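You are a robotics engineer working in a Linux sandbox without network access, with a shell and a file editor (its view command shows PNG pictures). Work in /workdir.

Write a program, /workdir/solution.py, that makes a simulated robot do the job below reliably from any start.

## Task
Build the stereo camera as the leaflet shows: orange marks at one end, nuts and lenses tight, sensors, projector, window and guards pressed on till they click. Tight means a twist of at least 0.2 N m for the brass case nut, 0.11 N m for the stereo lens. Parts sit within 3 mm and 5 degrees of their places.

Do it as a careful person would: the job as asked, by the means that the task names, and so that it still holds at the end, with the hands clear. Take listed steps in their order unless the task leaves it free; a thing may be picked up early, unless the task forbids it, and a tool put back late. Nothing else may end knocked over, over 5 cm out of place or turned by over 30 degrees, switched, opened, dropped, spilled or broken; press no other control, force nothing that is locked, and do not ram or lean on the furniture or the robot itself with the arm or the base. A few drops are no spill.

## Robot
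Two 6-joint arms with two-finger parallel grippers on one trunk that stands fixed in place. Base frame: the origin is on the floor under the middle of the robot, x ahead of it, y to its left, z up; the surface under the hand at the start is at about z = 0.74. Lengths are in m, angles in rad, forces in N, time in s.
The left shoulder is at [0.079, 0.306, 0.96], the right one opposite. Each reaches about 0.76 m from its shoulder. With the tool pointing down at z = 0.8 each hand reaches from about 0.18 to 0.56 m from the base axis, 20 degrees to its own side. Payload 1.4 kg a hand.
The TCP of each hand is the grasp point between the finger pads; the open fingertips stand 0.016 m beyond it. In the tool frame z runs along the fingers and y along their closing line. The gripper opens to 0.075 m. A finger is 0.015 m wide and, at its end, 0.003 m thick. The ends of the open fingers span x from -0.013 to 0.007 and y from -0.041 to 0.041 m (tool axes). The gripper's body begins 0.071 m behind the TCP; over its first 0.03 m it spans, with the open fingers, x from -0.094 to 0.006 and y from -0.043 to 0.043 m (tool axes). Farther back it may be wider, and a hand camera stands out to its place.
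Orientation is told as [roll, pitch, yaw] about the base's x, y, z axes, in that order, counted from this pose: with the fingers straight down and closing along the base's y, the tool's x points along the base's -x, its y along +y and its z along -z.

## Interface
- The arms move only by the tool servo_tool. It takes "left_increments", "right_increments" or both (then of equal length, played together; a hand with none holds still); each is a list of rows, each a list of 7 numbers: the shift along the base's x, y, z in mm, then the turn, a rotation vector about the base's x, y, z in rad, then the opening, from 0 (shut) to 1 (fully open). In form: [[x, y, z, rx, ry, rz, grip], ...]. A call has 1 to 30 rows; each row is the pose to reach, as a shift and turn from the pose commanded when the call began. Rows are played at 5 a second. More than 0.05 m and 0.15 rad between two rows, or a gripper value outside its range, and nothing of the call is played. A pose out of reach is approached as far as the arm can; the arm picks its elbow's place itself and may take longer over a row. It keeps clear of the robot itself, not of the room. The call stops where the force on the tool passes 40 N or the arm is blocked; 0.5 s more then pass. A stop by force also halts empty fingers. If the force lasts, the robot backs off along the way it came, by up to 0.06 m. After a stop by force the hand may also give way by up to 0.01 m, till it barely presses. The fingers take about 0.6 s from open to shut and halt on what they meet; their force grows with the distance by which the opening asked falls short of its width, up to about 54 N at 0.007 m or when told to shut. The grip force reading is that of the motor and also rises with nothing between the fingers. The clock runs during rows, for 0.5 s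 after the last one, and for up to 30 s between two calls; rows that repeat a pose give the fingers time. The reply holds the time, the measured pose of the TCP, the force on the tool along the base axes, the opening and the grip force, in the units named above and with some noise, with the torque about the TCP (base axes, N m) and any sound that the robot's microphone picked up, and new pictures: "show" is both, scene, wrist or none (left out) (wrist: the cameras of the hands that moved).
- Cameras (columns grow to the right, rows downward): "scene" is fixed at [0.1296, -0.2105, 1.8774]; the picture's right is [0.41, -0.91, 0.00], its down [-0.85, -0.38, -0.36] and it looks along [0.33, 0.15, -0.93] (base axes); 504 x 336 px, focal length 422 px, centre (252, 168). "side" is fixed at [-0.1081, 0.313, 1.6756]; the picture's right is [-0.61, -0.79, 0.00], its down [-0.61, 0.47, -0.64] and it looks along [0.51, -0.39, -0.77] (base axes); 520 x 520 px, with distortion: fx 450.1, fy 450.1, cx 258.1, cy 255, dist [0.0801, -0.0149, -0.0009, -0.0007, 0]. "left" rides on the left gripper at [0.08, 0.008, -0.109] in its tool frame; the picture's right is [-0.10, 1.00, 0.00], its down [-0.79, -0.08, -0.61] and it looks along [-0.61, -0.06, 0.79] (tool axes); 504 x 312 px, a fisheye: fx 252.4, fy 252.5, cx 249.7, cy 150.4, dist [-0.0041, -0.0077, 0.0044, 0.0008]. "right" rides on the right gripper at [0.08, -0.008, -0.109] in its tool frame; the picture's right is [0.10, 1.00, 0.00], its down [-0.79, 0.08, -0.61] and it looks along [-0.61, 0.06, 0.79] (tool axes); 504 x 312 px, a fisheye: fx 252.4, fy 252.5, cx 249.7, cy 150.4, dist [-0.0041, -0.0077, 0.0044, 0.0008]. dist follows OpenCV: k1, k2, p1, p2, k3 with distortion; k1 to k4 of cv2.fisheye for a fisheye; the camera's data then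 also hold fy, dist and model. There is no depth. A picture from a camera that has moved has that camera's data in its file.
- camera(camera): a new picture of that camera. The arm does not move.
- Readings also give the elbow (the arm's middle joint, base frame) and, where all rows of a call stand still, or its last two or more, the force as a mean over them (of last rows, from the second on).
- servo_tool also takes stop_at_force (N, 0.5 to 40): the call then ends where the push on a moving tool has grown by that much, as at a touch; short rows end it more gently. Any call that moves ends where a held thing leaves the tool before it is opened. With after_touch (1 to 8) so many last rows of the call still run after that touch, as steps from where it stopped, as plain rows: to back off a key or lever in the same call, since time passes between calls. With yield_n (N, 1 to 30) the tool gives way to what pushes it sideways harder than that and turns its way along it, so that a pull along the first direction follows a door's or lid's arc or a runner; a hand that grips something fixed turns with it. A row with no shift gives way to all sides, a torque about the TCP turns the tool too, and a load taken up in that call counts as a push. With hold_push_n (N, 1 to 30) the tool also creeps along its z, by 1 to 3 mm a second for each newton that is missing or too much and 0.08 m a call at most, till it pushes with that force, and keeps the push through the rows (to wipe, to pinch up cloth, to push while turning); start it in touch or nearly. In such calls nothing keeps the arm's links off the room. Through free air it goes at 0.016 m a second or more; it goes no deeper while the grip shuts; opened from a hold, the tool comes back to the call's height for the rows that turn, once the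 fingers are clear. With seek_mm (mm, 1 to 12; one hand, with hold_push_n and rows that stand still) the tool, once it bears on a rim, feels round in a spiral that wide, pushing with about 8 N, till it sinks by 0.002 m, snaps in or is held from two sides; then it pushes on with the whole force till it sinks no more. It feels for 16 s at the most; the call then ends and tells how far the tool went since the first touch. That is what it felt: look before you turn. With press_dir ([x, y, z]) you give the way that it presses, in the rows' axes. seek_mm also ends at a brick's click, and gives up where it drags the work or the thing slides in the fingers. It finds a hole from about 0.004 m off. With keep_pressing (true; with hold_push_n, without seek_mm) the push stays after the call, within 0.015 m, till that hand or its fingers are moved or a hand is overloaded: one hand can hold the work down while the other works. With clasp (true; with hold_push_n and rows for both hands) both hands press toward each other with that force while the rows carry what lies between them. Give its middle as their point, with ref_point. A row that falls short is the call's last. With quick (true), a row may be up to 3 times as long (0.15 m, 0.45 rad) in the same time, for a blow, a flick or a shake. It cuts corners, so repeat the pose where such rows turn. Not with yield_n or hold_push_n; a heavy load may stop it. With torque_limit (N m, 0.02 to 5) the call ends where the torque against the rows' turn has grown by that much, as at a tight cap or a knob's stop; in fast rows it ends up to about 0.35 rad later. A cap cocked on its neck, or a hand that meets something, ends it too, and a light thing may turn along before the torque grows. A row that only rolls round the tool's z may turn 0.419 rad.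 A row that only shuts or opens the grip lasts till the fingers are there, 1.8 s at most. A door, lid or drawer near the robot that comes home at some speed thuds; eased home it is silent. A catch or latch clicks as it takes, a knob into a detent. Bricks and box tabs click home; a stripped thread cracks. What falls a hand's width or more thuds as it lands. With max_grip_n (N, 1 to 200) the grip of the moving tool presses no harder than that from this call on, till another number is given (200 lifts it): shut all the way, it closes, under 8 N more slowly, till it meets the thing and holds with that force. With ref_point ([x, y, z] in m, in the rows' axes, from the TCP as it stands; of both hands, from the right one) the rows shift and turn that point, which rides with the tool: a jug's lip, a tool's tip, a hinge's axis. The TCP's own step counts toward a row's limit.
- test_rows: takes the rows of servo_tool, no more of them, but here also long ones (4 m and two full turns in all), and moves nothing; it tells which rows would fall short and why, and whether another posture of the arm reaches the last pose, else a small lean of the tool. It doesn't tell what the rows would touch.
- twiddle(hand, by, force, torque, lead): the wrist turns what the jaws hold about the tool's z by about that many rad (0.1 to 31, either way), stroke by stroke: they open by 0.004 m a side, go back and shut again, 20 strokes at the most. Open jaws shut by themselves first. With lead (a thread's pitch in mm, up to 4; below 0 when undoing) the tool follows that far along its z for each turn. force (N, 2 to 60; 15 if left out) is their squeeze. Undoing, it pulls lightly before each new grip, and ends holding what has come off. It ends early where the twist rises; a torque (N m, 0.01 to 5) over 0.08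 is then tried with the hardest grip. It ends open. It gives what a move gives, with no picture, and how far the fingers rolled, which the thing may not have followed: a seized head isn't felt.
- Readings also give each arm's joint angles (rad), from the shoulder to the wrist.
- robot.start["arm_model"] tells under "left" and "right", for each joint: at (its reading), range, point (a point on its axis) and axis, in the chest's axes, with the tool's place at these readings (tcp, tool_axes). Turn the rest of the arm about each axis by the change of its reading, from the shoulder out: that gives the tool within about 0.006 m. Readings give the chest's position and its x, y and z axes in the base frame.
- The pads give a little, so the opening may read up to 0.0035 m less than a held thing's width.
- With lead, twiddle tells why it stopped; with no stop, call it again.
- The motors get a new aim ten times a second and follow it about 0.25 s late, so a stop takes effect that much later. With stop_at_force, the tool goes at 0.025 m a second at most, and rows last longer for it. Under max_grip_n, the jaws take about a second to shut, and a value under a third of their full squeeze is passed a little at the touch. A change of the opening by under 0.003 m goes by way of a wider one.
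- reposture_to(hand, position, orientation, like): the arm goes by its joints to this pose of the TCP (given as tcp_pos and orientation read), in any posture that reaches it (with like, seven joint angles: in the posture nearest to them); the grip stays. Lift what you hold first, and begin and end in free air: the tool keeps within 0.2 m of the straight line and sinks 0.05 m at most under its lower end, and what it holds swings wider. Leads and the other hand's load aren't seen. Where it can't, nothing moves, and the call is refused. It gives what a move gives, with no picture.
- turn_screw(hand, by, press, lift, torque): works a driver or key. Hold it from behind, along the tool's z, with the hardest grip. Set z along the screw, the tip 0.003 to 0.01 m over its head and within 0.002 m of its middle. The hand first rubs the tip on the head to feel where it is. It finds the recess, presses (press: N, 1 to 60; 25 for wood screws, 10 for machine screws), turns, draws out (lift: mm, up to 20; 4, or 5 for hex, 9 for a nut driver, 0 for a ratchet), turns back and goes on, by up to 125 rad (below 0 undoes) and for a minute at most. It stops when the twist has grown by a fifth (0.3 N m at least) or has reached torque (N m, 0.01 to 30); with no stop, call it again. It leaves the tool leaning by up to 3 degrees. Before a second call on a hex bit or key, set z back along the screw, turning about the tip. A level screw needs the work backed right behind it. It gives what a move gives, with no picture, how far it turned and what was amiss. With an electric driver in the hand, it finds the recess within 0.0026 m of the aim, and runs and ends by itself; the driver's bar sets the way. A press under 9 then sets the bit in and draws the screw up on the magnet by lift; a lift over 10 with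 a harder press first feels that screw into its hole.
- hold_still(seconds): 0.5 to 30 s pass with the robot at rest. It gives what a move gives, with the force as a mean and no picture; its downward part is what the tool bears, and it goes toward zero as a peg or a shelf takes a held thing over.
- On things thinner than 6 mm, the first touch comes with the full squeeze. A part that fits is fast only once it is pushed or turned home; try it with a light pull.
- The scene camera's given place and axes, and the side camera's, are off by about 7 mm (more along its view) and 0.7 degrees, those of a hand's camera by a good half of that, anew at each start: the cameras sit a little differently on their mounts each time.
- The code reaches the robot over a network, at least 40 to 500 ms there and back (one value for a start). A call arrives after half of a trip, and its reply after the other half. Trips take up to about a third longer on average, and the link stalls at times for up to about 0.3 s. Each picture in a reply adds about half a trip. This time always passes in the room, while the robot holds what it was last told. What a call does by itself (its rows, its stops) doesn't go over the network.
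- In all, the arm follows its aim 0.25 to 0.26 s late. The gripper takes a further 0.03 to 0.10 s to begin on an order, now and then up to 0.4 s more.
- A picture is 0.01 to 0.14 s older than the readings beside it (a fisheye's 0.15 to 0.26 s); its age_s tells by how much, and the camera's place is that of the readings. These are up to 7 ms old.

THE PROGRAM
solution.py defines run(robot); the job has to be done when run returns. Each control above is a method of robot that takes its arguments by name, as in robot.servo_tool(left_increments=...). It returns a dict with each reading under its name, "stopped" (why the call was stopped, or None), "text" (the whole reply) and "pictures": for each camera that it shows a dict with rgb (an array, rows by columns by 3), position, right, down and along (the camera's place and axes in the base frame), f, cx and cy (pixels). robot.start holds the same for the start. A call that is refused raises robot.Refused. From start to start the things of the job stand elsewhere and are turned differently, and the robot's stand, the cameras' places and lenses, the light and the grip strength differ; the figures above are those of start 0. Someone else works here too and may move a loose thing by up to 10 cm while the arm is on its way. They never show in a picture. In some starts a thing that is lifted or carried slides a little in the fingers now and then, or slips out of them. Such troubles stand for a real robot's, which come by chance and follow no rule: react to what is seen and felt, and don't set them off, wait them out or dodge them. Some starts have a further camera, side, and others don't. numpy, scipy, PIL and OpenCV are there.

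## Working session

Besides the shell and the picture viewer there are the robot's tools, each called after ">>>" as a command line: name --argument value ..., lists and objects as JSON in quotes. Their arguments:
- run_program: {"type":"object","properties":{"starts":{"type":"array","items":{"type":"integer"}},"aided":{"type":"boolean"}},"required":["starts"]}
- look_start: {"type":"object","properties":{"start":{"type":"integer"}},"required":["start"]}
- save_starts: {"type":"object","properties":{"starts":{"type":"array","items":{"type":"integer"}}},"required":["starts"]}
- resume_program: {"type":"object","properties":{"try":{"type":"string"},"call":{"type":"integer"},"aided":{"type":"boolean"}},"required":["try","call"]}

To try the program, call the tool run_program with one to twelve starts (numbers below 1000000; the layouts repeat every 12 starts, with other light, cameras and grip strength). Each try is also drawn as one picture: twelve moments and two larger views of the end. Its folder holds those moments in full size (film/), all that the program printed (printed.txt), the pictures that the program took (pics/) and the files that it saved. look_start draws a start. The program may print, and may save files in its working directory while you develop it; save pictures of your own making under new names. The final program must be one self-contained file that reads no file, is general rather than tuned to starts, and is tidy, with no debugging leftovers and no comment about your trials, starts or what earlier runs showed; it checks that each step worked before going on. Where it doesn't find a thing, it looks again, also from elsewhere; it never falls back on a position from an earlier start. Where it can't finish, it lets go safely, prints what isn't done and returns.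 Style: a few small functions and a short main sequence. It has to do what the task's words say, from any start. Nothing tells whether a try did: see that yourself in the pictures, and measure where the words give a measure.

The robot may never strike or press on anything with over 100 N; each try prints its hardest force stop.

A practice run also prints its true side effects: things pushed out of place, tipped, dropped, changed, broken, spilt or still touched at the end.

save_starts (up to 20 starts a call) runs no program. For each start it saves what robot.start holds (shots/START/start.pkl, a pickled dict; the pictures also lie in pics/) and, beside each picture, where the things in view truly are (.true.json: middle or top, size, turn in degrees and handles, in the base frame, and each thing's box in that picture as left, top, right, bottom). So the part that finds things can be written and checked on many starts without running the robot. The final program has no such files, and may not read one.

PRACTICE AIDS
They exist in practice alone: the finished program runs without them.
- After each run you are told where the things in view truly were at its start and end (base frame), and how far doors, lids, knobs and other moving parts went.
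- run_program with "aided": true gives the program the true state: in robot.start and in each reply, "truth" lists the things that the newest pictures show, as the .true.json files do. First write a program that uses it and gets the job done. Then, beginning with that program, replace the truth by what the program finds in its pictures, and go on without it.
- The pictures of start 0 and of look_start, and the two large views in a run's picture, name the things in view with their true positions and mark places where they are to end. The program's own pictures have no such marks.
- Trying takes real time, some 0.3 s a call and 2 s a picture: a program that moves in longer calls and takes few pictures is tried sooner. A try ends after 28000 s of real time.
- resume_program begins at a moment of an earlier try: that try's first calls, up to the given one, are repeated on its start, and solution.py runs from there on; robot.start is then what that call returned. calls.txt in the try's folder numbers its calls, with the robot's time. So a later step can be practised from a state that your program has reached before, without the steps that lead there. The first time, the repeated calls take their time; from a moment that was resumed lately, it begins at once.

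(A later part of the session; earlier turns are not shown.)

```bash
cd /workdir; cat dev/src/d_belief.py dev/src/e_arm.py
```

```text
# ---------------------------------------------------------------- what is believed, and how surely

def spread(shift, turn, frame=np.eye(4)):
    """The covariance of a pose, from deviations in mm and mrad along and about the axes of a frame."""
    root = adjoint(frame) * np.r_[np.broadcast_to(shift, 3), np.broadcast_to(turn, 3)] * MM
    return root @ root.T


def on_table(shift, turn, T):
    """The same for a thing that can only slide and turn on the table."""
    return spread([shift, shift, 0.05], [0.2, 0.2, turn], pose(T[:3, :3].T, np.zeros(3)))


class Belief:
    """One Kalman filter over the arms' errors and the poses of the cameras and things."""

    def __init__(self):
        self.members, self.covariance = [], np.zeros((0, 0))

    def add(self, member, doubt):
        size = len(self.covariance)
        self.members.append(member)
        self.covariance = block_diag(self.covariance, doubt)
        return np.arange(size, len(self.covariance))

    def remove(self, member):
        self.members.remove(member)
        self.covariance = np.delete(np.delete(self.covariance, member.span, 0), member.span, 1)
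        for other in self.members:
            other.span = other.span - len(member.span) * (other.span > member.span[0])

    def loosen(self, span, doubt):
        self.covariance[np.ix_(span, span)] += doubt

    def rewrite(self, span, rows):
        """Makes these errors the given linear function of all errors."""
        self.covariance[span] = rows @ self.covariance
        self.covariance[:, span] = self.covariance @ rows.T

    def learn(self, rows, information, evidence):
        """Takes in a measurement of rows @ errors, given in information form."""
        linked = self.covariance @ rows.T
        gain = linked @ np.linalg.inv(np.eye(len(rows)) + information @ rows @ linked)
        self.covariance -= gain @ information @ linked.T
        self.covariance = (self.covariance + self.covariance.T) / 2
        for member in self.members:
            member.correct(gain[member.span] @ evidence)

    def rows(self, frame):
        """How the errors move a frame, as a small motion in the base frame."""
        rows = np.zeros((6, len(self.covariance)))
        while frame is not None:
            rows[:, frame.span] = frame.sensitivity()
            frame = frame.parent
        return rows

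    def relative_rows(self, frame, seen_from):
        return adjoint(inverse(frame.pose)) @ (self.rows(frame) - self.rows(seen_from))


class Thing:
    """A frame that stands on the table (no parent) or rides on a hand or on another thing."""

    def __init__(self, belief, kind, parent, local, doubt):
        self.belief, self.kind, self.model, self.parent, self.local = belief, kind, MODELS.get(kind), parent, local
        self.span, self.fast, self.looks = belief.add(self, doubt), kind == "plate", 0

    @property
    def pose(self):
        return self.local if self.parent is None else self.parent.pose @ self.local

    @property
    def position(self):
        return self.pose[:3, 3]

    @property
    def quarters(self):
        """By how many quarter turns the thing has fallen over."""
        return round(lean_of(self.pose) / (math.pi / 2))

    @property
    def slack(self):
        """How the thing may have moved unnoticed: nudged on the table, slid between the pads, or not down on its seat."""
        if self.fast or not self.model:
            return spread(0, 0)
        if self.parent is None:
            return on_table(3, 30, self.pose)
        if isinstance(self.parent, Linkage):
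            return spread([4, 0.2, 4], [5, 100, 5], inverse(self.local) @ upright(PAD))
        return spread([2, 2, 3], 2 / max(self.model.radius, 0.03))

    def sensitivity(self):
        return adjoint(self.pose)

    def correct(self, error):
        self.local = self.local @ twist(error)

    def loosen(self, doubt):
        self.belief.loosen(self.span, doubt)

    def put(self, parent, local, doubt):
        """Forgets where the thing was."""
        self.belief.rewrite(self.span, np.zeros((6, len(self.belief.covariance))))
        self.parent, self.local, self.looks = parent, local, 0
        self.loosen(doubt)

    def hand_to(self, parent):
        """From now on the thing rides on this parent, from where it is."""
        self.belief.rewrite(self.span, self.belief.relative_rows(self, parent))
        self.parent, self.local = parent, self.pose if parent is None else inverse(parent.pose) @ self.pose


class Linkage:
    """Where an arm's tool truly is. Each joint has an offset, sag, backlash, give under load and a drifting rest,
    and the whole arm sits a little twisted on its shoulder."""

    parent = None
    USUAL_POSTURE = np.array([0, 1.2, 1.0, 0.7, 1.57, 0])
    DRIFT = spread(0.7, 2.5)

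    def __init__(self, belief, hand, joints):
        self.belief, self.hand, self.joints = belief, hand, joints
        self.errors, self.last_way, self.strain = np.zeros((6, 6)), np.zeros(6), np.zeros(6)
        self.errors[3] = -0.06
        self.span = belief.add(self, block_diag(spread([20, 30, 30], 45), spread([2, 5, 5], 6), spread([2, 1, 1], 2),
                                                spread(40, 40), self.DRIFT, spread(10, 20)))
        self.correct(np.zeros(36))

    def _factors(self, joints, strain):
        return 1, joints - self.USUAL_POSTURE, self.last_way, strain, 1

    def _joint_error(self, joints, strain=0):
        return sum(error * factor for error, factor in zip(self.errors, self._factors(joints, strain)))

    def correct(self, error):
        self.errors = self.errors + error.reshape(6, 6)
        mount = upright(shoulder(self.hand))
        self.base = mount @ twist(self.errors[5]) @ inverse(mount)
        tool, self.motions = forward(self.hand, self.joints + self._joint_error(self.joints, self.strain))
        self.pose = self.base @ tool

    def sensitivity(self):
        motions = adjoint(self.base) @ self.motions
        return np.hstack([motions * factor for factor in self._factors(self.joints, self.strain)]
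                         + [adjoint(self.base @ upright(shoulder(self.hand)))])

    def read(self, joints, strain):
        change, self.joints, self.strain = joints - self.joints, joints, strain
        self.last_way = np.clip(self.last_way + change / 0.004, -1, 1)
        kept, span = math.exp(-np.linalg.norm(change) / 0.6), self.span[24:30]
        self.belief.rewrite(span, kept * np.eye(len(self.belief.covariance))[span])
        self.belief.loosen(span, self.DRIFT * (1 - kept ** 2))
        self.errors[4] *= kept
        self.correct(np.zeros(36))

    def doubt(self):
        self.belief.loosen(self.span[24:30], 16 * self.DRIFT)

    def joints_for(self, T):
        """The readings at which the tool truly has one or many poses."""
        joints = backward(self.hand, inverse(self.base) @ T)
        return joints - self._joint_error(joints)


def overlap(camera, a, b):
    """Whether two things may cover each other in the camera's view."""
    views = [t.model.middle_at(t.pose) - camera.position for t in (a, b)]
    distances = np.linalg.norm(views, axis=1)
    widths = np.arcsin(np.minimum(1, np.array([a.model.radius, b.model.radius]) / distances))
    return math.acos(np.clip(views[0] @ views[1] / distances.prod(), -1, 1)) < widths.sum()


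def picture_bias(match, factor):
    """Covariance of the error that blur and an imperfect model leave in a fitted pose; the factor is for its depth and turn."""
    middle, sizes = match.points.mean(0), 3 * match.points.std(0) + MM
    eye = inverse(match.T)[:3, 3] - middle
    pixel = np.linalg.norm(eye) / match.picture.focal[0]
    turns = 0.3 * factor * pixel / np.maximum(np.roll(sizes, 1), np.roll(sizes, 2))
    covariance = np.diag(np.r_[np.full(3, 0.2 * pixel), turns] ** 2)
    covariance[:3, :3] += np.outer(eye, eye) * turns.min() ** 2
    return adjoint(upright(middle)) @ covariance @ adjoint(upright(middle)).T


def believe(match, thing, bias=None):
    """Takes a match in. Where it is too far off for the belief, the thing is taken to have moved within its slack."""
    belief, camera = thing.belief, match.picture.camera
    rows, miss = belief.relative_rows(thing, camera), untwist(inverse(thing.pose) @ camera.pose @ match.T)

    def weighed(factor):
        error = (picture_bias(match, factor) if bias is None else bias) + np.eye(6) * (0.05 * np.linalg.norm(miss[:3])) ** 2
        damping = np.linalg.inv(np.eye(6) + match.information @ error)
        return damping @ match.information, damping @ (match.pull + match.information @ miss)

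    in_hand = thing.parent is camera.parent and thing.kind not in LONG_KINDS  # its picture, and so its error, is always the same
    information, evidence = weighed(3 if in_hand else 1)
    expected = rows @ belief.covariance @ rows.T + 1e-12 * np.eye(6)
    unmoved, moved = (evidence @ np.linalg.solve(np.linalg.inv(doubt) + information, evidence) for doubt in (expected, expected + thing.slack))
    thing.looks += 1
    if moved - unmoved > 20:
        thing.loosen(thing.slack)
        thing.looks = 1
    belief.learn(rows, *weighed(3 * thing.looks if in_hand else 1))


def recognise(picture, thing, things):
    """Looks for a thing where it is believed to be, and learns from it. Returns how well it shows, or None if it is out of view."""
    belief, world = thing.belief, thing.pose
    T, rows = inverse(picture.camera.pose) @ world, belief.relative_rows(thing, picture.camera)
    others = [(other.model, inverse(other.pose) @ world) for other in things
              if other is not thing and overlap(picture.camera, thing, other)]
    covariance = 3 * rows @ belief.covariance @ rows.T + spread(0.3, 2) + thing.slack
    match = Match(picture, lambda at: visible_edges(picture, thing.model, at, others), T, covariance)
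    if match.in_view < 20:
        return None
    if match.score < 0.55 or match.count < 18:
        return 0
    believe(match, thing)
    return match.score


# ---------------------------------------------------------------- moving an arm

STIFFNESS = np.array([80, 80, 80, 10, 10, 10])  # of the joints, N m per rad
FRICTION = np.array([3, 8, 8, 8, 5, 5]) * MM  # how far each joint may rest off its command, rad
WEIGHTS = {"shell": 3.0, "board": 0.5}


def read_pose(reply, hand):
    R = Rotation.from_euler("xyz", reply[hand + "_orientation"]).as_matrix()
    return pose(R @ TOOL_DOWN, reply[hand + "_tcp_pos"])


def read_joints(reply, hand):
    fine = backward(hand, read_pose(reply, hand))
    coarse = np.delete(reply[hand + "_joint angles"], 2)
    return fine if np.abs(fine - coarse).max() < 0.01 else coarse


def camera_pose(data):
    U, _, V = np.linalg.svd(np.array([data["right"], data["down"], data["along"]], float).T)
    return pose(U @ V, data["position"])


def straight(A, B, shift=0.03, turn=0.12):
    """Poses from just after A to B, no farther apart than the given shift and turn."""
    step = difference(A, B)
    count = math.ceil(max(np.linalg.norm(step[:3]) / shift, np.linalg.norm(step[3:]) / turn, 1))
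    return [stepped(A, step * k / count) for k in range(1, count + 1)]


def downward(point, force):
    """A downward force at a point, as force and moment about the base's origin."""
    return np.r_[-force * UP, np.cross(point, -force * UP)]


def stance_of(hand, T):
    """A tool pose as x, y, z, yaw and tilt."""
    reach = bearing(hand, T[:3, 3])
    yaw = reach + wrapped(math.atan2(-T[0, 1], T[1, 1]) - reach)
    return np.r_[T[:3, 3], yaw, math.atan2(T[0, 2] * math.cos(yaw) + T[1, 2] * math.sin(yaw), -T[2, 2])]


def pose_of(stance):
    return tool_pose(stance[..., :3], stance[..., 3], stance[..., 4])


class Arm(Linkage):
    """An arm with its hand camera. Poses are true ones unless they are called commands."""

    def __init__(self, robot, belief, hand):
        super().__init__(belief, hand, read_joints(robot.start, hand))
        self.robot, self.opening, self.held, self.held_width = robot, FULL_OPENING, None, 0.0
        self.adrift = self.calibrated = self.clicked = False
        self.mishaps = []
        self.command = read_pose(robot.start, hand)
        self.take(robot.start)
        mount = inverse(self.reading) @ camera_pose(robot.start["pictures"][hand])
        self.camera = Thing(belief, "camera", self, mount, spread([2.5, 2.5, 5], 5))
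        self.fingers = Thing(belief, "fingers", self, np.eye(4), spread(0, 0))

    def take(self, reply):
        hand, self.reply = self.hand, reply
        self.reading, self.width = read_pose(reply, hand), reply[hand + "_gripper_width"]
        joints = read_joints(reply, hand)
        self.lag = backward(hand, self.command) - joints
        self.read(joints, self.lag - np.clip(self.lag, -FRICTION, FRICTION))

    def command_for(self, T, push=0.0, torque=0.0):
        """The command that holds the tool and its load at T, pushing down and twisting about the vertical."""
        joints, load = self.joints_for(T), downward(apply(T, PAD), push) + np.r_[0, 0, 0, torque * UP]
        if self.held:
            load -= downward((T @ self.held.local)[:3, 3], WEIGHTS.get(self.held.kind, 0.25))
        return forward(self.hand, joints + load @ forward(self.hand, joints)[1] / STIFFNESS)[0]

    def play(self, commands, look=False, **options):
        """Plays commands, kept within the joints' ranges, and goes no further after a stop."""
        rows = [self.command]
        for command in commands:
            command = forward(self.hand, np.clip(backward(self.hand, command), JOINT_LOW, JOINT_HIGH))[0]
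            rows += straight(rows[-1], command, 0.045, 0.42 if options.get("quick") else 0.14)
        for first in range(1, len(rows), 30):
            steps = [difference(self.command, row) * [1000, 1000, 1000, 1, 1, 1] for row in rows[first:first + 30]]
            reply = self.robot.servo_tool(
                **{self.hand + "_increments": [[*step.tolist(), self.opening / FULL_OPENING] for step in steps]},
                show="wrist" if look and first + 30 >= len(rows) else "none", **options)
            cut_short = bool(reply["stopped"]) or "out of reach" in reply["text"]
            self.command = read_pose(reply, self.hand) if cut_short else rows[first:first + 30][-1]
            self.take(reply)
            self.adrift |= cut_short
            self.clicked |= "snap" in (reply.get("heard") or "")
            if self.held and self.width < self.held_width - 5 * MM:
                kind, self.held = self.held.kind, None
                raise Slipped(f"the {kind} slipped out of the fingers")
            if cut_short:
                break

    def find_command(self):
        """After a stop the command is known only roughly. Shaken free of friction, the arm shows where it is."""
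        joints = backward(self.hand, self.command)
        self.play([forward(self.hand, joints + size * FRICTION)[0] for size in np.repeat([-2, 1.5, -1, 0.5, 0], 2)])
        self.command, self.adrift = self.command_for(self.pose), False

    def follow(self, poses, rest=0, push=0.0, **options):
        commands = [self.command_for(T, push) for T in poses]
        self.play(commands + commands[-1:] * rest, **options)

    def glide(self, T, speed=0.1, rest=0, push=0.0, **options):
        goal = self.command_for(T, push)
        self.play(straight(self.command, goal, speed / 5) + [goal] * rest, **options)

    def nudge(self, step, speed=0.05, rest=1, **options):
        """Changes the command by a step, so that how far the soft joints lag behind it doesn't matter."""
        goal = stepped(self.command, step)
        self.play(straight(self.command, goal, speed / 5) + [goal] * rest, **options)

    def settle(self, goal, tolerance, tries=4, points=PAD[None]):
        """Edges up to a pose until these points of the tool are, sideways, within the tolerance of their places."""
        for _ in range(tries):
            misses = apply(goal(), points) - apply(self.pose, points)
            caught = np.linalg.norm(difference(self.command_for(self.pose), self.command)[:3]) > 0.018
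            if caught or np.abs(misses * [1, 1, 0.3]).max() < tolerance:
                break
            self.nudge(np.r_[misses.mean(0) * [0.7, 0.7, 0.3], difference(self.pose, goal())[3:] * [0.3, 0.3, 0.6]])

    def hold(self, thing, taking, leaving):
        """The jaws have closed on a thing and squared it up. By its symmetry, it counts as held in the leaving way."""
        pad = upright(PAD)
        slide = untwist(inverse(self.pose @ pad) @ thing.pose @ taking @ pad) * [1, 0, 1, 0, 1, 0]
        local = pad @ twist(slide) @ inverse(leaving @ pad)
        thing.put(self, local, spread([1, 0.2, 1], [8, 25, 8], inverse(local) @ pad))
        self.held, self.held_width = thing, self.width

    def set_opening(self, opening, rest=1, **options):
        self.opening = float(np.clip(opening, 0, FULL_OPENING))
        self.play([self.command] * rest, **options)

    def picture(self):
        shots = self.reply.get("pictures") or {}
        data = shots[self.hand] if self.hand in shots else self.robot.camera(camera=self.hand)["pictures"][self.hand]
        return Picture(data, self.camera)

    def calibrate_camera(self):
        """Finds how the camera sits on its mount from where the open fingers show."""
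        picture, rows = self.picture(), self.belief.relative_rows(self.fingers, self.camera)
        match = Match(picture, lambda T: finger_edges(picture, self.width, T), inverse(self.camera.local),
                      2 * rows @ self.belief.covariance @ rows.T)
        self.calibrated = match.score > 0.7
        if self.calibrated:
            believe(match, self.fingers, spread(0.1, 1))
```

```bash
cd /workdir; cat dev/src/e_find.py dev/src/f_plan.py
```

```text
# ---------------------------------------------------------------- finding things anew

WORK_AREA = np.array([[0.16, -0.66], [0.82, 0.66]])
LEAST_QUALITY = {"plate": 0.4, "shell": 0.5, "board": 0.5, "sensor": 0.75, "projector": 0.65, "spacer": 0.42, "nut": 0.5,
                 "window": 0.75, "lens": 0.78, "guard": 0.55}
Sighting = collections.namedtuple("Sighting", "quality kind pose")


def restings(fallen):
    """The ways in which small things can rest; only those of the given kinds may have fallen over."""
    for kind, model in MODELS.items():
        for quarters in range(0 if kind in LONG_KINDS else 1 if kind not in fallen else 2 if kind == "spacer" else 3):
            yaws = range(0, 360, 15) if quarters == 1 else [0, 22, 45, 67] if kind == "sensor" else [0]
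            yield from ((kind, model.resting(quarters, math.radians(yaw))) for yaw in yaws)


def correlate(image, template):
    return cv2.matchTemplate(image.astype(np.float32), template.astype(np.float32), cv2.TM_CCORR)


def explained(seen, valid, drawn, least_shown):
    """For each place of a drawing on an image, which share of the image's difference from the table it explains."""
    weight = (drawn ** 2).sum(-1)
    around = cv2.dilate((weight > 0).astype(np.uint8), np.ones((9, 9)))
    drawn = cv2.GaussianBlur(drawn, (0, 0), 0.8)
    shown = correlate(valid, (drawn ** 2).sum(-1))
    agreement = np.maximum(correlate(seen, drawn), 0)
    gain = np.clip(agreement / (np.abs(shown) + 1), 0.8, 1.25)
    share = gain * (2 * agreement - gain * shown) / (correlate((seen ** 2).sum(-1), around) + 0.02 * weight.sum() + 1)
    return np.where(correlate(valid, weight) > least_shown * weight.sum(), share, -1)


class TableView:
    """A picture as its difference from the bare table, with the light evened out."""

    def __init__(self, picture):
        self.picture, self.camera, self.valid = picture, picture.camera.pose, picture.hidden == 0
        rows, columns = picture.hidden.shape
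        self.rays = picture.rays(np.stack(np.meshgrid(np.arange(columns), np.arange(rows)), -1)) @ self.camera[:3, :3].T
        spots = self.spots(self.rays, 0)
        self.near = ((spots > WORK_AREA[0]) & (spots < WORK_AREA[1])).all(-1) & (self.rays[..., 2] < -0.55) & self.valid
        rgb = cv2.GaussianBlur(picture.rgb.astype(np.float32), (0, 0), 0.6) + 1
        table = np.median(rgb[self.near], axis=0) if self.near.any() else np.array(TABLE_GREY)
        for tolerance, blur in ((0.3, 30), (0.2, 15), (0.12, 10)):
            alike = (np.abs(rgb / table - 1).max(-1, keepdims=True) < tolerance) * np.ones(3, np.float32)
            table = (cv2.GaussianBlur(rgb * alike, (0, 0), blur) + 0.01 * table) / (cv2.GaussianBlur(alike, (0, 0), blur) + 0.01)
        self.seen = (np.minimum(rgb / table, 1.35) - 1) * TABLE_GREY * self.valid[..., None]

    def spots(self, rays, height):
        """Where rays meet the level plane at this height over the table."""
        return self.camera[:2, 3] + rays[..., :2] * (TABLE_Z + height - self.camera[2, 3]) / np.minimum(rays[..., 2:], -1e-6)

    def pixels(self, T, points):
        return self.picture.project(apply(inverse(self.camera) @ T, points))

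    def share_shown(self, model, T):
        pixels = self.pixels(T, model.outline)
        x, y = pixels[self.picture.shows(pixels)].round().astype(int).T
        return (self.near & self.valid)[y, x].sum() / len(pixels)

    def leave_out(self, model, T):
        mask = np.zeros(self.valid.shape, np.uint8)
        cv2.fillConvexPoly(mask, cv2.convexHull(self.pixels(T, model.outline).round().astype(np.int32)), 1)
        self.valid &= cv2.dilate(mask, np.ones((5, 5))) == 0
        self.seen[~self.valid] = 0

    def fit_small(self, kind, resting, pixel, reach):
        """The best place near a pixel for a small thing, which rests as given over the table's origin."""
        model = MODELS[kind]
        middle = model.middle_at(resting)
        T = shifted(resting, np.r_[self.spots(self.rays[pixel[::-1]], middle[2]) - middle[:2], TABLE_Z])
        outline = self.pixels(T, model.outline)
        (x0, y0), (x1, y1) = (outline.min(0) - 4).astype(int), (outline.max(0) + 6).astype(int)
        rays = self.picture.rays(np.stack(np.meshgrid(np.arange(x0, x1), np.arange(y0, y1)), -1)) @ self.camera[:3, :3].T
        _, shape, on_side, colour = model.cast(apply(inverse(T), self.camera[:3, 3]), rays.reshape(-1, 3) @ T[:3, :3])
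        light = np.where(on_side, 1.3, 0.7) if abs(T[2, 2]) < 0.5 else 1
        drawn = colour * np.where(shape < 0, 1, light)[:, None] - TABLE_GREY
        crop = np.float32([[1, 0, reach - x0], [0, 1, reach - y0]]), (x1 - x0 + 2 * reach, y1 - y0 + 2 * reach)
        seen, valid = (cv2.warpAffine(image.astype(np.float32), *crop) for image in (self.seen, self.valid))
        shares = explained(seen, valid, drawn.reshape(rays.shape), 0.85)
        y, x = np.array(np.unravel_index(shares.argmax(), shares.shape)) - reach
        moved = self.spots(self.picture.rays([pixel, np.add(pixel, [x, y])]) @ self.camera[:3, :3].T, middle[2])
        return Sighting(shares.max(), kind, shifted(T, np.r_[moved[1] - moved[0], 0]))

    def small_sightings(self, fallen):
        """For each spot that stands out from its surroundings, the small thing that fits there best."""
        strength = np.linalg.norm(self.seen, axis=2).astype(np.float32)
        size = 0.01 * self.picture.focal[0] / (self.camera[2, 3] - TABLE_Z)
        spot = cv2.GaussianBlur(strength, (0, 0), 0.6 * size) - cv2.GaussianBlur(strength, (0, 0), 1.8 * size)
        peaks = (spot == cv2.dilate(spot, np.ones((int(2 * size) | 1,) * 2))) & (spot > 5) & self.near & self.valid
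        return [max((self.fit_small(*resting, (x, y), int(1.5 * size)) for resting in restings(fallen)), key=lambda s: s.quality)
                for y, x in np.argwhere(peaks)]

    def long_sighting(self, kind, step=0.004):
        """The best place and turn for a long thing, sought in the picture as seen from straight above."""
        model, spots = MODELS[kind], self.spots(self.rays[self.near], 0)
        half = int(model.radius / step) + 5
        grid = np.stack(np.meshgrid(*map(np.arange, spots.min(0) - half * step, spots.max(0) + half * step, [step] * 2), indexing="ij"), -1)
        top = upright(UP * (TABLE_Z + model.heights[model.half[:, 0] > 0.1, 1].max()))
        pixels = self.pixels(top, np.dstack([grid, np.zeros(grid.shape[:2])])).astype(np.float32)
        valid = cv2.remap((self.near & self.valid).astype(np.float32), pixels, None, cv2.INTER_NEAREST)
        seen = cv2.remap(self.seen.astype(np.float32), pixels, None, cv2.INTER_LINEAR) * valid[..., None]
        rays = np.stack(np.meshgrid(*[np.arange(-half, half + 1) * step] * 2, [-5], indexing="ij"), -1).reshape(-1, 3)
        drawn = (model.cast(5 * UP, rays)[3] - TABLE_GREY).reshape(2 * half + 1, -1, 3)
        sightings = []
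        for yaw in range(0, 360, 6):
            turned = cv2.warpAffine(drawn, cv2.getRotationMatrix2D((half, half), yaw, 1), drawn.shape[:2])
            shares = explained(seen, valid, turned, 0.75)
            place = grid[half:, half:][np.unravel_index(shares.argmax(), shares.shape)]
            sightings.append(Sighting(shares.max(), kind, upright([*place, TABLE_Z], math.radians(yaw))))
        return max(sightings, key=lambda sighting: sighting.quality)

    def shows_mark(self, model, T):
        """Whether the orange mark is seen where it should be, which tells the thing's two ends apart."""
        mark = (model.colour == ORANGE).all(1).argmax()
        pixels = self.pixels(T, [[model.middle[mark, 0], y * MM, model.heights[mark, 1]] for y in range(-16, 17, 4)])
        x, y = pixels[self.picture.shows(pixels)].round().astype(int).T
        return (self.seen[y, x, 0] - self.seen[y, x, 2] > 80).sum() > 3

    def confirm(self, sighting):
        """The match of the sighted thing's edges, or None where the picture doesn't bear the sighting out."""
        model, long = MODELS[sighting.kind], sighting.kind in LONG_KINDS
        if sighting.quality < LEAST_QUALITY[sighting.kind]:
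            return None
        match = Match(self.picture, lambda at: visible_edges(self.picture, model, at, []), inverse(self.camera) @ sighting.pose,
                      spread([6, 6, 10], 40) if long else spread(2, 30) + on_table(0, 100, sighting.pose))
        return match if match.score > 0.72 and (not long or self.shows_mark(model, self.camera @ match.T)) else None


# ---------------------------------------------------------------- choosing grips

TILTS = np.radians([8, 15, 22, 29, 36, 43, 49])
FALLEN_TILTS = np.radians([-131, -41, 22, 49, 112, 139, 202, -68])  # against the thing's own axis
ANY_WAY = range(0, 360, 10)
HOVER = 0.058  # clears every part that stands on the table, and every seat's studs
Carry = collections.namedtuple("Carry", "merit thing arm grip taking leaving")


class Grip:
    """Where a thing is held: at x along it, by this width, with the fingertips so high over its foot (mm, degrees).
    Some grips hide the seat from the hand's camera; they only serve to bring the thing to a better place."""

    def __init__(self, x, width, tips, yaws, drawback=0.0, hides_seat=False):
        self.x, self.width, self.tips, self.yaws = x * MM, width * MM, tips * MM, np.radians(yaws)
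        self.drawback, self.hides_seat = drawback, hides_seat

    def tool(self, yaw, tilt):
        """Tool poses in the thing's frame."""
        T = tool_pose([self.x, 0, self.tips], yaw, tilt)
        rise = (FINGER[4, 0] - PAD[0]) * np.sin(tilt) + (FINGER[4, 2] - PAD[2]) * np.cos(tilt)
        return shifted(T, np.multiply.outer(rise, UP) - T[..., :3, :3] @ PAD)


class FallenGrip(Grip):
    """A grip near a small thing's middle that keeps the fingertips off the table however the thing rests."""

    def __init__(self, kind):
        usual, model = GRIPS[kind][0], MODELS[kind]
        super().__init__(0, usual.width / MM, 0, np.degrees(usual.yaws))
        self.middle, self.room = UP * model.height / 2, np.r_[model.extent, model.height / 2] - 2.5 * MM

    def tool(self, yaw, tilt):
        tips = apply(tool_pose([0, 0, 0], 0, tilt), FINGER[4:7:2] - PAD)
        x, _, z = self.middle + np.clip(0, -self.room - tips.min(0), self.room - tips.max(0))
        T = tool_pose(np.stack([x * np.cos(yaw), x * np.sin(yaw), z + 0 * yaw], -1), yaw, tilt)
        return shifted(T, -T[..., :3, :3] @ PAD)


GRIPS = {
    "board": [*[Grip(e * SINK_X, 15.6, 5, [yaw]) for e in ENDS for yaw in (90, 270)],
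              *[Grip(e * SINK_X, 28, 5, [yaw], hides_seat=True) for e in ENDS for yaw in (0, 180)]],
    "shell": [*[Grip(x, 56, 9, [yaw], 0.12 * bool(x)) for x in (-30, 0, 30) for yaw in (0, 180)],
              *[Grip(e * LENS_X, 34.8, 31.5, [yaw], 0.3, hides_seat=True) for e in ENDS for yaw in (70, 90, 110, 250, 270, 290)]],
    "sensor": [Grip(0, 28, 3.5, [0, 90, 180, 270])],
    "projector": [Grip(0, 29, 6, ANY_WAY)],
    "spacer": [Grip(0, 14, 6, ANY_WAY)],
    "nut": [Grip(0, 24, 3.5, ANY_WAY)],
    "window": [Grip(0, 28, 7, ANY_WAY)],
    "lens": [Grip(0, 29.6, 15, ANY_WAY)],
    "guard": [Grip(0, 42, 22, ANY_WAY)],
}
TRUNK = Model(box(0, 0, 135, 420, 90, 260, BLACK), box(0, 0, 110, 110, -700, 700, BLACK))
WALL = Model(box(720, 0, 100, 600, -700, 700, WHITE))  # at the bench's right end, in the plate's frame


def hand_points(opening):
    """Points over the surface of the fingers, the gripper's body and the camera, in the tool frame."""
    depths = np.array([16, 10, 4, -4, -14, -28, -45, -60]) * MM
    thickness = np.interp(-depths, np.array([-16, -5.4, 10.7, 32.8, 58]) * MM, np.array([2.6, 4.7, 7.5, 16.5, 29]) * MM)
    finger = [[x, y, z] for z, thick in zip(depths, thickness) for x in np.linspace(z - 20 * MM, 6.7 * MM, 4)
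              for y in (0, thick)]
    body = list(itertools.product([-0.094, -0.044, 0.01], [-0.045, 0, 0.045], [-0.071, -0.11, -0.15]))
    camera = [[x, y, z] for x, z in ((0.04, -0.12), (0.068, -0.116), (0.09, -0.099), (0.107, -0.121)) for y in (-0.022, 0, 0.022)]
    return np.vstack([*on_both_fingers(np.array(finger), opening), body, camera])


def carried(points, T):
    return points @ np.swapaxes(T[..., :3, :3], -1, -2) + T[..., None, :3, 3]


def clearance(points, T, things):
    """For one or many poses, how near the points that ride on them come to the things, the wall and the trunk."""
    world = carried(points, T)
    room = np.full(world.shape[:-1], 0.05)
    fixed = [(TRUNK, upright(UP * TABLE_Z))] + [(WALL, thing.pose) for thing in things if thing.kind == "plate"]
    for model, place in fixed + [(thing.model, thing.pose) for thing in things]:
        local = (world - place[:3, 3]) @ place[:3, :3]
        near = (np.abs(local[..., :2]) < model.extent + 0.02).all(-1) & (local[..., 2] < model.height + 0.02)
        room[near] = np.minimum(room[near], model.distance(local[near]))
    return room.min(-1)


def roomy_opening(T, width, things):
    """An opening with as much play round this width as the neighbours leave room for."""
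    openings = width + np.array([16, 13, 10, 7, 4]) * MM
    return next((o for o in openings if clearance(hand_points(o), T, things) > 3 * MM), openings[-1])


def ease(arm, T, bend=0.5):
    """How well the arm reaches poses: 1 or more at ease, below 0 not at all."""
    joints = arm.joints_for(T)
    spare = (np.minimum(joints - JOINT_LOW, JOINT_HIGH - joints) - JOINT_MARGIN).min(-1)
    return np.minimum(spare / 0.1, (joints[..., 2] - bend) / 0.5)


def merit(arm, T, opening, things, hover=HOVER):
    """How good poses are to pick or place at, and to come down to from above."""
    value = np.full(T.shape[:-2], -9.0)
    level = (np.abs(T[..., 2, 1]) < 0.15) & (T[..., 2, 2] < -0.55) & (T[..., 2, 0] < 0.7)
    T = T[level]
    worth = np.minimum(np.minimum(ease(arm, T), 2 * ease(arm, shifted(T, UP * hover), 0.4)), 1)
    good = worth > 0
    if good.any():
        points = hand_points(opening)
        room = np.minimum(clearance(points, T[good], things), clearance(points, shifted(T[good], UP * hover), []))
        worth[good] = np.minimum(worth[good], np.minimum(room / (3 * MM), 0.8 + room / 0.075))
    for mishap in arm.mishaps:
        worth -= 0.25 * np.exp(-(((T - mishap)[:, :2, 3] / 0.04) ** 2).sum(1) - 2 * ((T - mishap)[:, :3, :3] ** 2).sum((1, 2)))
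    joints = arm.joints_for(T)
    value[level] = worth - 0.1 * (joints[:, 4] - math.pi / 2) ** 2 - 0.03 * joints[:, 5] ** 2
    return value


class Holds:
    """All the ways to hold a thing: by either arm, with each grip, at each tilt."""

    def __init__(self, arms, thing, obstacles):
        self.thing, self.obstacles = thing, obstacles
        grips, tilts = ([FallenGrip(thing.kind)], FALLEN_TILTS) if thing.quarters else (GRIPS[thing.kind], TILTS)
        self.ways = list(itertools.product(arms, grips, tilts))
        self.first, self.taking = self.rate(thing.pose[None], 10 * MM, obstacles)

    def rate(self, places, play, obstacles, swing=0.0, hover=HOVER):
        """For each way and each place of the thing, the best merit and the tool's pose on the thing that has it."""
        values, tools = [], []
        for arm, grip, tilt in self.ways:
            turned = grip.tool(grip.yaws, tilt)
            value = merit(arm, places[:, None] @ turned, grip.width + play, obstacles, hover)
            for turn in swing * np.array([-1, -0.5, 0.5, 1]) if swing else ():
                there = merit(arm, places[:, None] @ grip.tool(grip.yaws + turn, tilt), grip.width, obstacles)
                value = np.minimum(value, np.maximum(there + 0.3, np.minimum(value / 3, 0.3) if abs(turn) > 0.5 else -9))
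            values.append(value.max(1) - 0.3 * (tilt - 0.35) ** 2 * (self.thing.quarters == 0) - grip.drawback)
            tools.append(turned[value.argmax(1)])
        return np.array(values), np.array(tools)

    def rate_place(self, place):
        return self.rate(place[None], 3 * MM, self.obstacles)

    def rate_seat(self, seat):
        values, tools = self.rate(seat.pose[None], 3 * MM, self.obstacles, max(seat.step.turns), seat.hover)
        return values - [[9 * grip.hides_seat] for _, grip, _ in self.ways], tools

    def carry(self, last, leaving):
        """The best way to take the thing to a place that has been rated."""
        value = np.minimum(self.first, last)[:, 0]
        best = np.argmax(value + 0.2 * np.maximum(self.first, last)[:, 0])
        return Carry(value[best], self.thing, *self.ways[best][:2], self.taking[best, 0], leaving[best, 0])

    def detour(self, places):
        return 0.15 * np.linalg.norm(places[:, :3, 3] - self.thing.position, axis=1)

    def stopover(self, places, last):
        """Of the places, the best one to set the thing down and take it anew on the way to a rated place, with its merit."""
        for obstacles in ([], self.obstacles):
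            between = self.rate(places, 12 * MM, obstacles)[0]
            there, onward = np.minimum(self.first, between).max(0), np.minimum(between, last).max(0)
            value = np.minimum(there, onward)
            order = np.argsort(self.detour(places) - value - 0.2 * np.maximum(there, onward) - 0.1 * between.max(0))[:60]
            places = places[order]
        return value[order[0]], places[0]


def widest_stroke(arms, kind, position, obstacles):
    """The arm, tilt and range of yaws that turn a round thing farthest in one stroke."""
    grip, strokes = GRIPS[kind][0], []
    for arm, tilt in itertools.product(arms, TILTS):
        yaws = bearing(arm.hand, position) + np.radians(np.arange(-110, 111, 5))
        tools = shifted(grip.tool(yaws, tilt), position)
        good = ((ease(arm, tools) > 0.4) & (ease(arm, shifted(tools, UP * (MODELS[kind].height - grip.tips + 0.012)), 0.4) > 0)
                & (clearance(hand_points(grip.width + 9 * MM), tools, obstacles) > 2.2 * MM))
        runs = [yaws[list(run)] for usable, run in itertools.groupby(range(len(yaws)), good.__getitem__) if usable]
        runs = [run[max(0, len(run) - 34) // 2:][:34] for run in runs if len(run) > 4]
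        strokes += [(np.ptp(run) - 0.6 * abs(tilt - 0.3) - 0.3 * len(arm.mishaps), arm, tilt, run[-1], run[0]) for run in runs]
    if not strokes:
        raise Trouble(f"there is no room to turn the {kind}")
    return max(strokes, key=lambda stroke: stroke[0])[1:]
```

```bash
cd /workdir; cat dev/src/g_cell.py; cat dev/dbg.py; cat dev/lg.sh
```

```text
# ---------------------------------------------------------------- the two arms at the table

COUNTS = {"plate": 1, "board": 1, "sensor": 2, "projector": 1, "spacer": 2, "shell": 1, "nut": 2, "lens": 2, "window": 1, "guard": 2}
# Stances of the left hand from which its camera sees its half of the table; the right hand's are mirrored.
VIEWS = np.array([
    [0.50, 0.20, 0.95, -0.4, 0.2], [0.45, 0.14, 0.92, 1.2, -0.15], [0.40, 0.30, 0.95, 0.0, 0.0], [0.40, 0.40, 0.95, -1.2, -0.15],
    [0.25, 0.30, 0.95, 0.0, -0.15], [0.40, 0.30, 0.95, 0.8, 0.0], [0.50, 0.30, 0.95, 0.8, 0.2], [0.50, 0.40, 0.98, 0.8, 0.3],
    [0.45, 0.07, 0.92, 1.2, -0.3], [0.50, 0.14, 0.95, -1.2, 0.3], [0.50, 0.30, 0.95, -0.8, 0.2], [0.45, 0.40, 0.92, -1.2, -0.15]])
PLATE_VIEWS = np.array([[-0.06, 0.06, 0.19, -0.2, 0.1], [-0.12, 0.1, 0.15, -0.6, 0.3], [-0.03, 0.03, 0.12, -0.2, 0.4]])  # from the plate
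PARKED = np.array([0.26, 0.42, 0.92, 0.5, 0.1])
LEAFLET_GAP, LEAFLET_LEAN = 0.115, 0.4  # the leaflet leans back from at least this far behind the plate
BENCH = np.array([[-0.225, -0.48], [LEAFLET_GAP, 0.52]])  # the room for parts, from the plate


def mirrored(arm, stance):
    return pose_of(stance * np.array([1, SIDE[arm.hand], 1, SIDE[arm.hand], 1]))


def paced(stances, speed):
    """Tool poses along a line of stances, a row apart, gently started and stopped."""
    stances = np.array(stances)
    steps = np.diff(stances, axis=0)
    rows = np.maximum(np.linalg.norm(steps[:, :3], axis=1) * 5 / speed, np.linalg.norm(steps[:, 3:], axis=1) * 1.8 / speed)
    marks = np.r_[0, np.cumsum(rows + 1e-6)]
    count = np.arange(1, math.ceil(marks[-1]) + 3)
    pace = np.minimum(1, 0.35 * np.minimum(count, count[::-1]))
    times = np.cumsum(pace) / pace.sum() * marks[-1]
    return pose_of(np.stack([np.interp(times, marks, column) for column in stances.T], -1))


def raised(arm, stance, level):
    """The stance at this height or its own, tilted or drawn in toward the shoulder as far as that takes."""
    stance = np.r_[stance[:2], max(stance[2], level), stance[3:]]
    inward = np.r_[shoulder(arm.hand)[:2] - stance[:2], 0, 0, 0]
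    tries = stance + np.vstack([np.outer(np.arange(0, 0.5, 0.05), np.eye(5)[4]), np.outer(np.arange(0, 0.3, 0.01), inward)])
    return tries[np.argmax(ease(arm, pose_of(tries), 0.42) > 0)]


class Cell:
    """The arms, the things on the table and what is believed about them."""

    def __init__(self, robot):
        self.belief, self.things, self.picture = Belief(), [], None
        self.arms = [Arm(robot, self.belief, hand) for hand in SIDE]
        self.busy, self.fallen = self.arms[0], set()  # the arm that moved last, and the kinds of which one may have fallen over

    def the(self, kind):
        return next((thing for thing in self.things if thing.kind == kind), None)

    def loose(self, kind):
        return [thing for thing in self.things if thing.kind == kind and thing.parent is None]

    def others(self, *left_out):
        return [thing for thing in self.things if thing not in left_out]

    def forget(self, thing):
        if thing in self.things:
            self.things.remove(thing)
            self.belief.remove(thing)

    def admit(self, sighting, match):
        place = slid(sighting.pose, match.picture.camera.pose @ match.T)
        thing = Thing(self.belief, sighting.kind, None, place, on_table(50, 300, place))
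        self.things = sorted(self.things + [thing], key=lambda t: -t.model.radius)
        believe(match, thing)
        return thing

    def look(self, arm, reach=0.25):
        """Updates the belief from the hand camera. Returns for each thing in view how well it shows."""
        self.picture, found = arm.picture(), {}
        self.picture.hide_fingers(arm.width)
        near = [thing for thing in self.things if np.linalg.norm(thing.position - arm.camera.position) < reach + thing.model.radius]
        for _ in range(2):
            for thing in near:
                if not found.get(thing):
                    found[thing] = recognise(self.picture, thing, self.things)
            standing = [found[thing] for thing in near if thing is not arm.held and found[thing] is not None]
            if any(standing) or not standing:
                break
            arm.doubt()
        return found

    def scan_long(self, arm):
        """Looks, and also takes in long things that lie in new places."""
        found = self.look(arm, 0.56)
        for kind in LONG_KINDS:
            known = self.the(kind)
            if known is None or known.parent is None and found.get(known) == 0:
                view = TableView(self.picture)
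                sighting = view.long_sighting(kind)
                match = view.confirm(sighting)
                if match and known and kind == "plate":
                    believe(match, known)
                    found = self.look(arm, 0.56)
                elif match:
                    self.forget(known)
                    found[self.admit(sighting, match)] = match.score
        return found

    def scan(self, arm):
        """The same for all things; small ones that have gone are forgotten."""
        found, view, taken = self.scan_long(arm), TableView(self.picture), []
        loose = [thing for thing in self.things if thing.parent is None and thing.kind not in LONG_KINDS]
        for thing in self.others(*loose):
            if thing.parent is not None or thing.kind == "plate" or found.get(thing):
                view.leave_out(thing.model, thing.pose)
        gone = {thing for thing in loose if found.get(thing) == 0 and view.share_shown(thing.model, thing.pose) == 1}
        for sighting in sorted(view.small_sightings(self.fallen), key=lambda s: -s.quality):
            place = MODELS[sighting.kind].middle_at(sighting.pose)
            match = all(np.linalg.norm(place - other) > 0.022 for other in taken) and view.confirm(sighting)
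            if match:
                taken.append(place)
                there = {thing for thing in loose if np.linalg.norm(thing.model.middle_at(thing.pose) - place) < 0.022}
                same = {thing for thing in there if thing.kind == sighting.kind and found.get(thing) != 0
                        and (thing.pose[:3, 2] @ sighting.pose[:3, 2] > 0.7 or (found.get(thing) or 0) > match.score)}
                gone |= there - same
                if not same:
                    found[self.admit(sighting, match)] = match.score
        for thing in gone:
            self.forget(thing)
        return found

    def survey(self, enough, scan):
        """Goes over the table with both hand cameras, a few views at a time, until enough is found."""
        for first, arm in itertools.product(range(0, len(VIEWS), 4), self.arms):
            for view in VIEWS[first:first + 4]:
                if enough():
                    return
                self.view_from(arm, mirrored(arm, view), scan)

    def view_from(self, arm, goal, scan):
        arm.opening = FULL_OPENING
        self.visit(arm, pose_of(raised(arm, stance_of(arm.hand, goal), 0)))
        if not arm.calibrated:
            arm.calibrate_camera()
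        return scan(arm)

    def get_bearings(self):
        """Finds the plate, learns on it where the two hands truly are, and then finds the parts."""
        for arm in sorted(self.arms, key=lambda arm: -SIDE[arm.hand] * arm.pose[1, 3]):
            arm.calibrate_camera()
            self.park(arm)
        self.survey(lambda: self.the("plate"), self.scan_long)
        if not self.the("plate"):
            raise Trouble("the base plate isn't to be seen")
        for arm, view in itertools.product(self.arms, PLATE_VIEWS):
            self.view_from(arm, shifted(mirrored(arm, view), self.the("plate").position), self.scan_long)
        self.survey(lambda: all(len(self.loose(kind)) >= count for kind, count in COUNTS.items()), self.scan)

    def far_limit(self, heights):
        """How far ahead of the robot something may be at these heights without nearing the leaflet."""
        plate = self.the("plate")
        return (plate.position[0] if plate else 1) + LEAFLET_GAP + LEAFLET_LEAN * (heights - TABLE_Z)

    def free_places(self, thing, yaws, quarters=0, step=0.02):
        """Poses to set a thing down in, on the bench round the plate and clear of the other things."""
        low, high = self.the("plate").position[:2] + BENCH
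        turned = [thing.model.resting(quarters, yaw) for yaw in np.radians(yaws)]
        places = np.array([shifted(T, [x, y, TABLE_Z]) for x, y, T in itertools.product(*map(np.arange, low, high, [step] * 2), turned)])
        corners = carried(np.c_[CORNERS * thing.model.extent, np.zeros(4)], places)[..., :2]
        places = places[((corners > low) & (corners < high)).all((1, 2))]
        return places[clearance(thing.model.footprint, places, self.others(thing)) > 0.015]

    def route(self, arm, goal):
        """Stances that lead to a pose by the lowest way that is clear, going across only between the trunk and the leaflet."""
        start, end = stance_of(arm.hand, arm.pose), stance_of(arm.hand, goal)
        load = apply(arm.held.local, arm.held.model.outline) if arm.held else FINGER[4:5]
        points, obstacles, routes = np.vstack([hand_points(arm.opening), load]), self.others(arm.held), []
        both = pose_of(np.array([start, end]))
        hanging = carried(load, both) - both[:, None, :3, 3]
        drop, sweep = -hanging[..., 2].min(), np.linalg.norm(hanging[..., :2], axis=2).max()
        needed = min(0.025 if sweep > 0.1 else 0.015, 0.8 * clearance(points, both, obstacles).min())
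        for level, near_limit in itertools.product(np.arange(TABLE_Z + HOVER + drop, 1.0, 0.015), (0, 0.33)):
            over = [raised(arm, stance, level) for stance in (start, end)]
            front = [np.r_[np.clip(stance[0], near_limit, self.far_limit(stance[2] - drop) - sweep), stance[1:]] for stance in over]
            stances = [start, over[0], *front, over[1], end]
            poses = paced(stances, 0.04)
            routes.append((min(clearance(points, poses, obstacles).min() - needed, (ease(arm, poses, 0.5).min() + 0.3) / 20, 0), stances))
            if routes[-1][0] == 0:
                break
        return max(routes, key=lambda route: route[0])[1]

    def travel(self, arm, goal, **options):
        self.busy = arm
        for _ in range(3):
            if arm.adrift:
                arm.nudge(np.r_[UP * 0.045, 0, 0, 0], speed=0.1)
                arm.find_command()
            arm.follow([*paced(self.route(arm, goal), 0.12 if arm.held else 0.18)[:-1], goal], **options)
            if not arm.adrift and np.linalg.norm(arm.pose[:3, 3] - goal[:3, 3]) < 0.03:
                return
            arm.adrift = True
        raise Trouble(f"the {arm.hand} arm doesn't get where it should")

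    def park(self, arm):
        if np.linalg.norm(arm.pose[:3, 3] - mirrored(arm, PARKED)[:3, 3]) > 0.04:
            self.travel(arm, mirrored(arm, PARKED), rest=1)

    def visit(self, arm, goal):
        """Brings the hand to rest at a pose for a picture, with the other arm out of its way."""
        for other in self.arms:
            if other is not arm:
                self.park(other)
        self.travel(arm, goal, rest=3, look=True)


# ======== development only
import pickle, time, sys, traceback
np.set_printoptions(precision=1, suppress=True, linewidth=200)
LOG = open('log.txt', 'w', buffering=1)
def say(*a): print(f"#{len(REC.log) - 1} {REC.clock:.0f}s", *a, file=LOG)
def tell(*a, **k): say(*a); BRIEF.append(' '.join(map(str, a)))
BRIEF = []
class Rec:
    def __init__(s, robot):
        s.r = robot; s.log = [('start', {}, {**robot.start, 'pictures': {c: {a: b for a, b in p.items() if a != 'rgb'} for c, p in (robot.start.get('pictures') or {}).items()}}, {})]
        s.start = robot.start; s.Refused = robot.Refused; s.cell = None; s.truth = robot.start.get('truth'); s.clock = 0; s.truth_at = 0; s.plate_true = None
    def __getattr__(s, n):
        f = getattr(s.r, n)
        def g(**k):
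            t0 = time.time(); o = f(**k); s.log.append((n, k, {**o, 'pictures': {c: {a: b for a, b in p.items() if a != 'rgb'} for c, p in (o.get('pictures') or {}).items()}}, dict(wall=(t0, time.time()), cpu=time.process_time())))
            s.clock = o.get('clock', s.clock)
            if o.get('pictures') and 'truth' in o:
                s.truth = o['truth']; s.truth_at = len(s.log) - 1
                for t in s.truth:
                    if t['name'].endswith('plate'): s.plate_true = truthT(t); s.plate_true[2, 3] = TABLE_Z
            keys = ('clock', 'left', 'right', 'chest', 'stops so far')
            extra = [l for l in o.get('text', '').split('\n') if l.strip() and (not l.startswith(keys) or 'reach' in l)]
            if o.get('stopped') or extra: say('   !!', o.get('stopped'), ' | '.join(extra)[:300])
            if o.get('stopped') and not ('torque_limit' in k and 'torque' in o['stopped']) or o.get('heard') and 'snap' not in o['heard']: BRIEF.append(f"#{len(s.log)-1}!{str(o.get('stopped'))[:30]}/{o.get('heard')}")
            return o
        return g
    def note(s, **k): s.log[-1][3].update(k)
    def save(s): pickle.dump(s.log, open('log.pkl', 'wb'))
def truthT(t): return upright([*t['centre'][:2], t['foot_top_z'][0]], math.radians(t['yaw']))
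def truth_of(thing):
    c = [t for t in REC.truth or [] if t['name'].split()[-1] == thing.kind]
    if not c: return None
    t = min(c, key=lambda t: np.linalg.norm(np.array(t['centre']) - thing.position))
    return t if np.linalg.norm(np.array(t['centre']) - thing.position) < .08 else None
def tr(thing):
    t = truth_of(thing); p = REC.plate_true
    if t is None or p is None: return 'T?' if REC.truth else ''
    l = apply(inverse(p), np.array([*t['centre'][:2], t['foot_top_z'][0]])) * 1000
    return f"T[{l[0]:.0f} {l[1]:.0f} {l[2]:.0f} y{math.degrees(wrapped(math.radians(t['yaw']) - yaw_of(p))):.0f} t{t['tilt']}]"
def bel(thing):
    p = REC.cell.the('plate'); l = inverse(p.pose) @ thing.pose if p else thing.pose
    return f"{thing.kind} B[{l[0,3]*1000:.1f} {l[1,3]*1000:.1f} {l[2,3]*1000:.1f} y{math.degrees(yaw_of(l)):.1f} t{math.degrees(lean_of(l)):.1f}]{tr(thing)}"
def state(arm):
    o = arm.reply; h = arm.hand; d = difference(arm.reading, arm.command)[:3] * 1000; s = stance_of(h, arm.pose)
    return f"{h[0]}({s[0]:.3f} {s[1]:.3f} {s[2]:.3f} y{math.degrees(s[3]):.0f} t{math.degrees(s[4]):.0f}) lag{d.round(1)} F{np.array(o[h+'_wrist_force'])} Mz{o[h+'_wrist_torque'][2]:.2f} w{o[h+'_gripper_width']*1000:.1f}"
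def wrap(owner, name):
    def deco(f):
        old = owner[name] if isinstance(owner, dict) else getattr(owner, name)
        def g(*a, **k): return f(old, *a, **k)
        owner.__setitem__(name, g) if isinstance(owner, dict) else setattr(owner, name, g)
    return deco
G = globals(); MATCHES = []
@wrap(Match, '__init__')
def _(old, m, *a): old(m, *a); MATCHES[:] = [m]
@wrap(G, 'recognise')
def _(old, picture, thing, things):
    r = old(picture, thing, things); m = MATCHES[0]
    if r is not None:
        REC.log[-1][3].setdefault('matches', []).append(dict(kind=thing.kind, hand=picture.camera.parent.hand, T=m.T, expected=m.expected, score=m.score, count=m.count, ok=r, pixels=getattr(m, 'pixels', np.zeros((0, 2))).astype(np.float32), agrees=getattr(m, 'agrees', np.zeros(0, bool)), held=thing.parent is picture.camera.parent, mount=picture.camera.local))
    return r
@wrap(Cell, '__init__')
def _(old, cell, robot): REC.cell = cell; old(cell, robot)
@wrap(Cell, 'look')
def _(old, cell, arm, *a):
    found = old(cell, arm, *a); ms = REC.log[-1][3].get('matches', [])
    REC.note(hand=arm.hand, pose=arm.pose.copy(), camera=arm.camera.pose.copy(), things=[(t.kind, t.pose.copy(), getattr(t.parent, 'kind', getattr(t.parent, 'hand', None))) for t in cell.things], where=sys._getframe(2).f_code.co_name)
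    say('  look', sys._getframe(2).f_code.co_name, state(arm), bel(arm.held or FOCUS[0]) if arm.held or FOCUS[0] in cell.things else '', ' '.join(f"{m['kind'][:3]}{'*' * m['held']}{'' if m['ok'] else '!'}{m['score']*100:.0f}/{m['count']}" for m in ms))
    return found
FOCUS = [None]
@wrap(Cell, 'admit')
def _(old, cell, s, match): t = old(cell, s, match); say('admit', bel(t), t.position[:2].round(3).tolist(), f'q{s.quality:.2f} s{match.score:.2f}'); return t
@wrap(Cell, 'forget')
def _(old, cell, thing):
    if thing in cell.things: say('forget', bel(thing), sys._getframe(2).f_code.co_name)
    old(cell, thing)
@wrap(Cell, 'get_bearings')
def _(old, cell):
    old(cell); n = collections.Counter(t.kind for t in cell.things)
    tell(f'found@{REC.clock:.0f}s', {k: n[k] for k in COUNTS if n[k] != COUNTS[k]} or 'all')
@wrap(Arm, 'calibrate_camera')
def _(old, arm): old(arm); say('calibrate', arm.hand, arm.calibrated, round(MATCHES[0].score, 2))
@wrap(G, 'pick_up')
def _(old, cell, c):
    FOCUS[0] = c.thing; say('PICK', bel(c.thing), c.arm.hand, f'merit {c.merit:.2f} grip x{c.grip.x*1000:.0f}'); old(cell, c); say('picked', state(c.arm), bel(c.thing)); BRIEF.append(c.thing.kind[:3] + ':' + c.arm.hand[0])
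@wrap(G, 'set_down')
def _(old, cell, arm, place): say('SET DOWN', place[:2, 3].round(3).tolist(), round(math.degrees(yaw_of(place)))); BRIEF.append('>' + '/' * round(lean_of(place) / 1.57)); old(cell, arm, place)
@wrap(G, 'try_entry')
def _(old, cell, arm, seat, *a): r = old(cell, arm, seat, *a); say('entry', r, a[-2] * 1000, a[-1]); BRIEF[-1] += '+' if r else '-'; return r
@wrap(G, 'push_home')
def _(old, cell, arm, seat): r = old(cell, arm, seat); say('home', r, 'click' * arm.clicked); BRIEF[-1] += 'c' if arm.clicked else 'h' if r else 'x'; return r
@wrap(G, 'is_seated')
def _(old, cell, arm, thing, *a): r = old(cell, arm, thing, *a); say('SEATED', r, bel(thing)); BRIEF[-1] += '' if r else '?'; return r
@wrap(G, 'screw_down')
def _(old, cell, thing, *a): r = old(cell, thing, *a); say('SCREWED', round(r, 2), bel(thing)); BRIEF[-1] += f' T{r:.1f}'; return r
@wrap(Trouble, '__init__')
def _(old, e, *a): old(e, *a); tell(f'<#{len(REC.log)-1} {a[0]}>')
@wrap(G, 'run')
def _(old, robot):
    global REC
    REC = Rec(robot); t0 = time.time()
    try: old(REC)
    except BaseException: traceback.print_exc(file=LOG); raise
    finally: REC.save(); print(' '.join(BRIEF)[:1500], f'| {REC.clock:.0f}s, wall {time.time()-t0:.0f}, cpu {time.process_time():.0f}')
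#!/bin/bash
# lg.sh run from to [grep -v pattern]
awk -v a=$2 -v b=$3 '{n=substr($1,2)+0} n>=a && n<=b' /workdir/runs/$1*/log.txt | grep -v "${4:-^$}" | sed 's/   look / /; s/\[ */[/g; s/  */ /g' | cut -c1-${W:-230}
```

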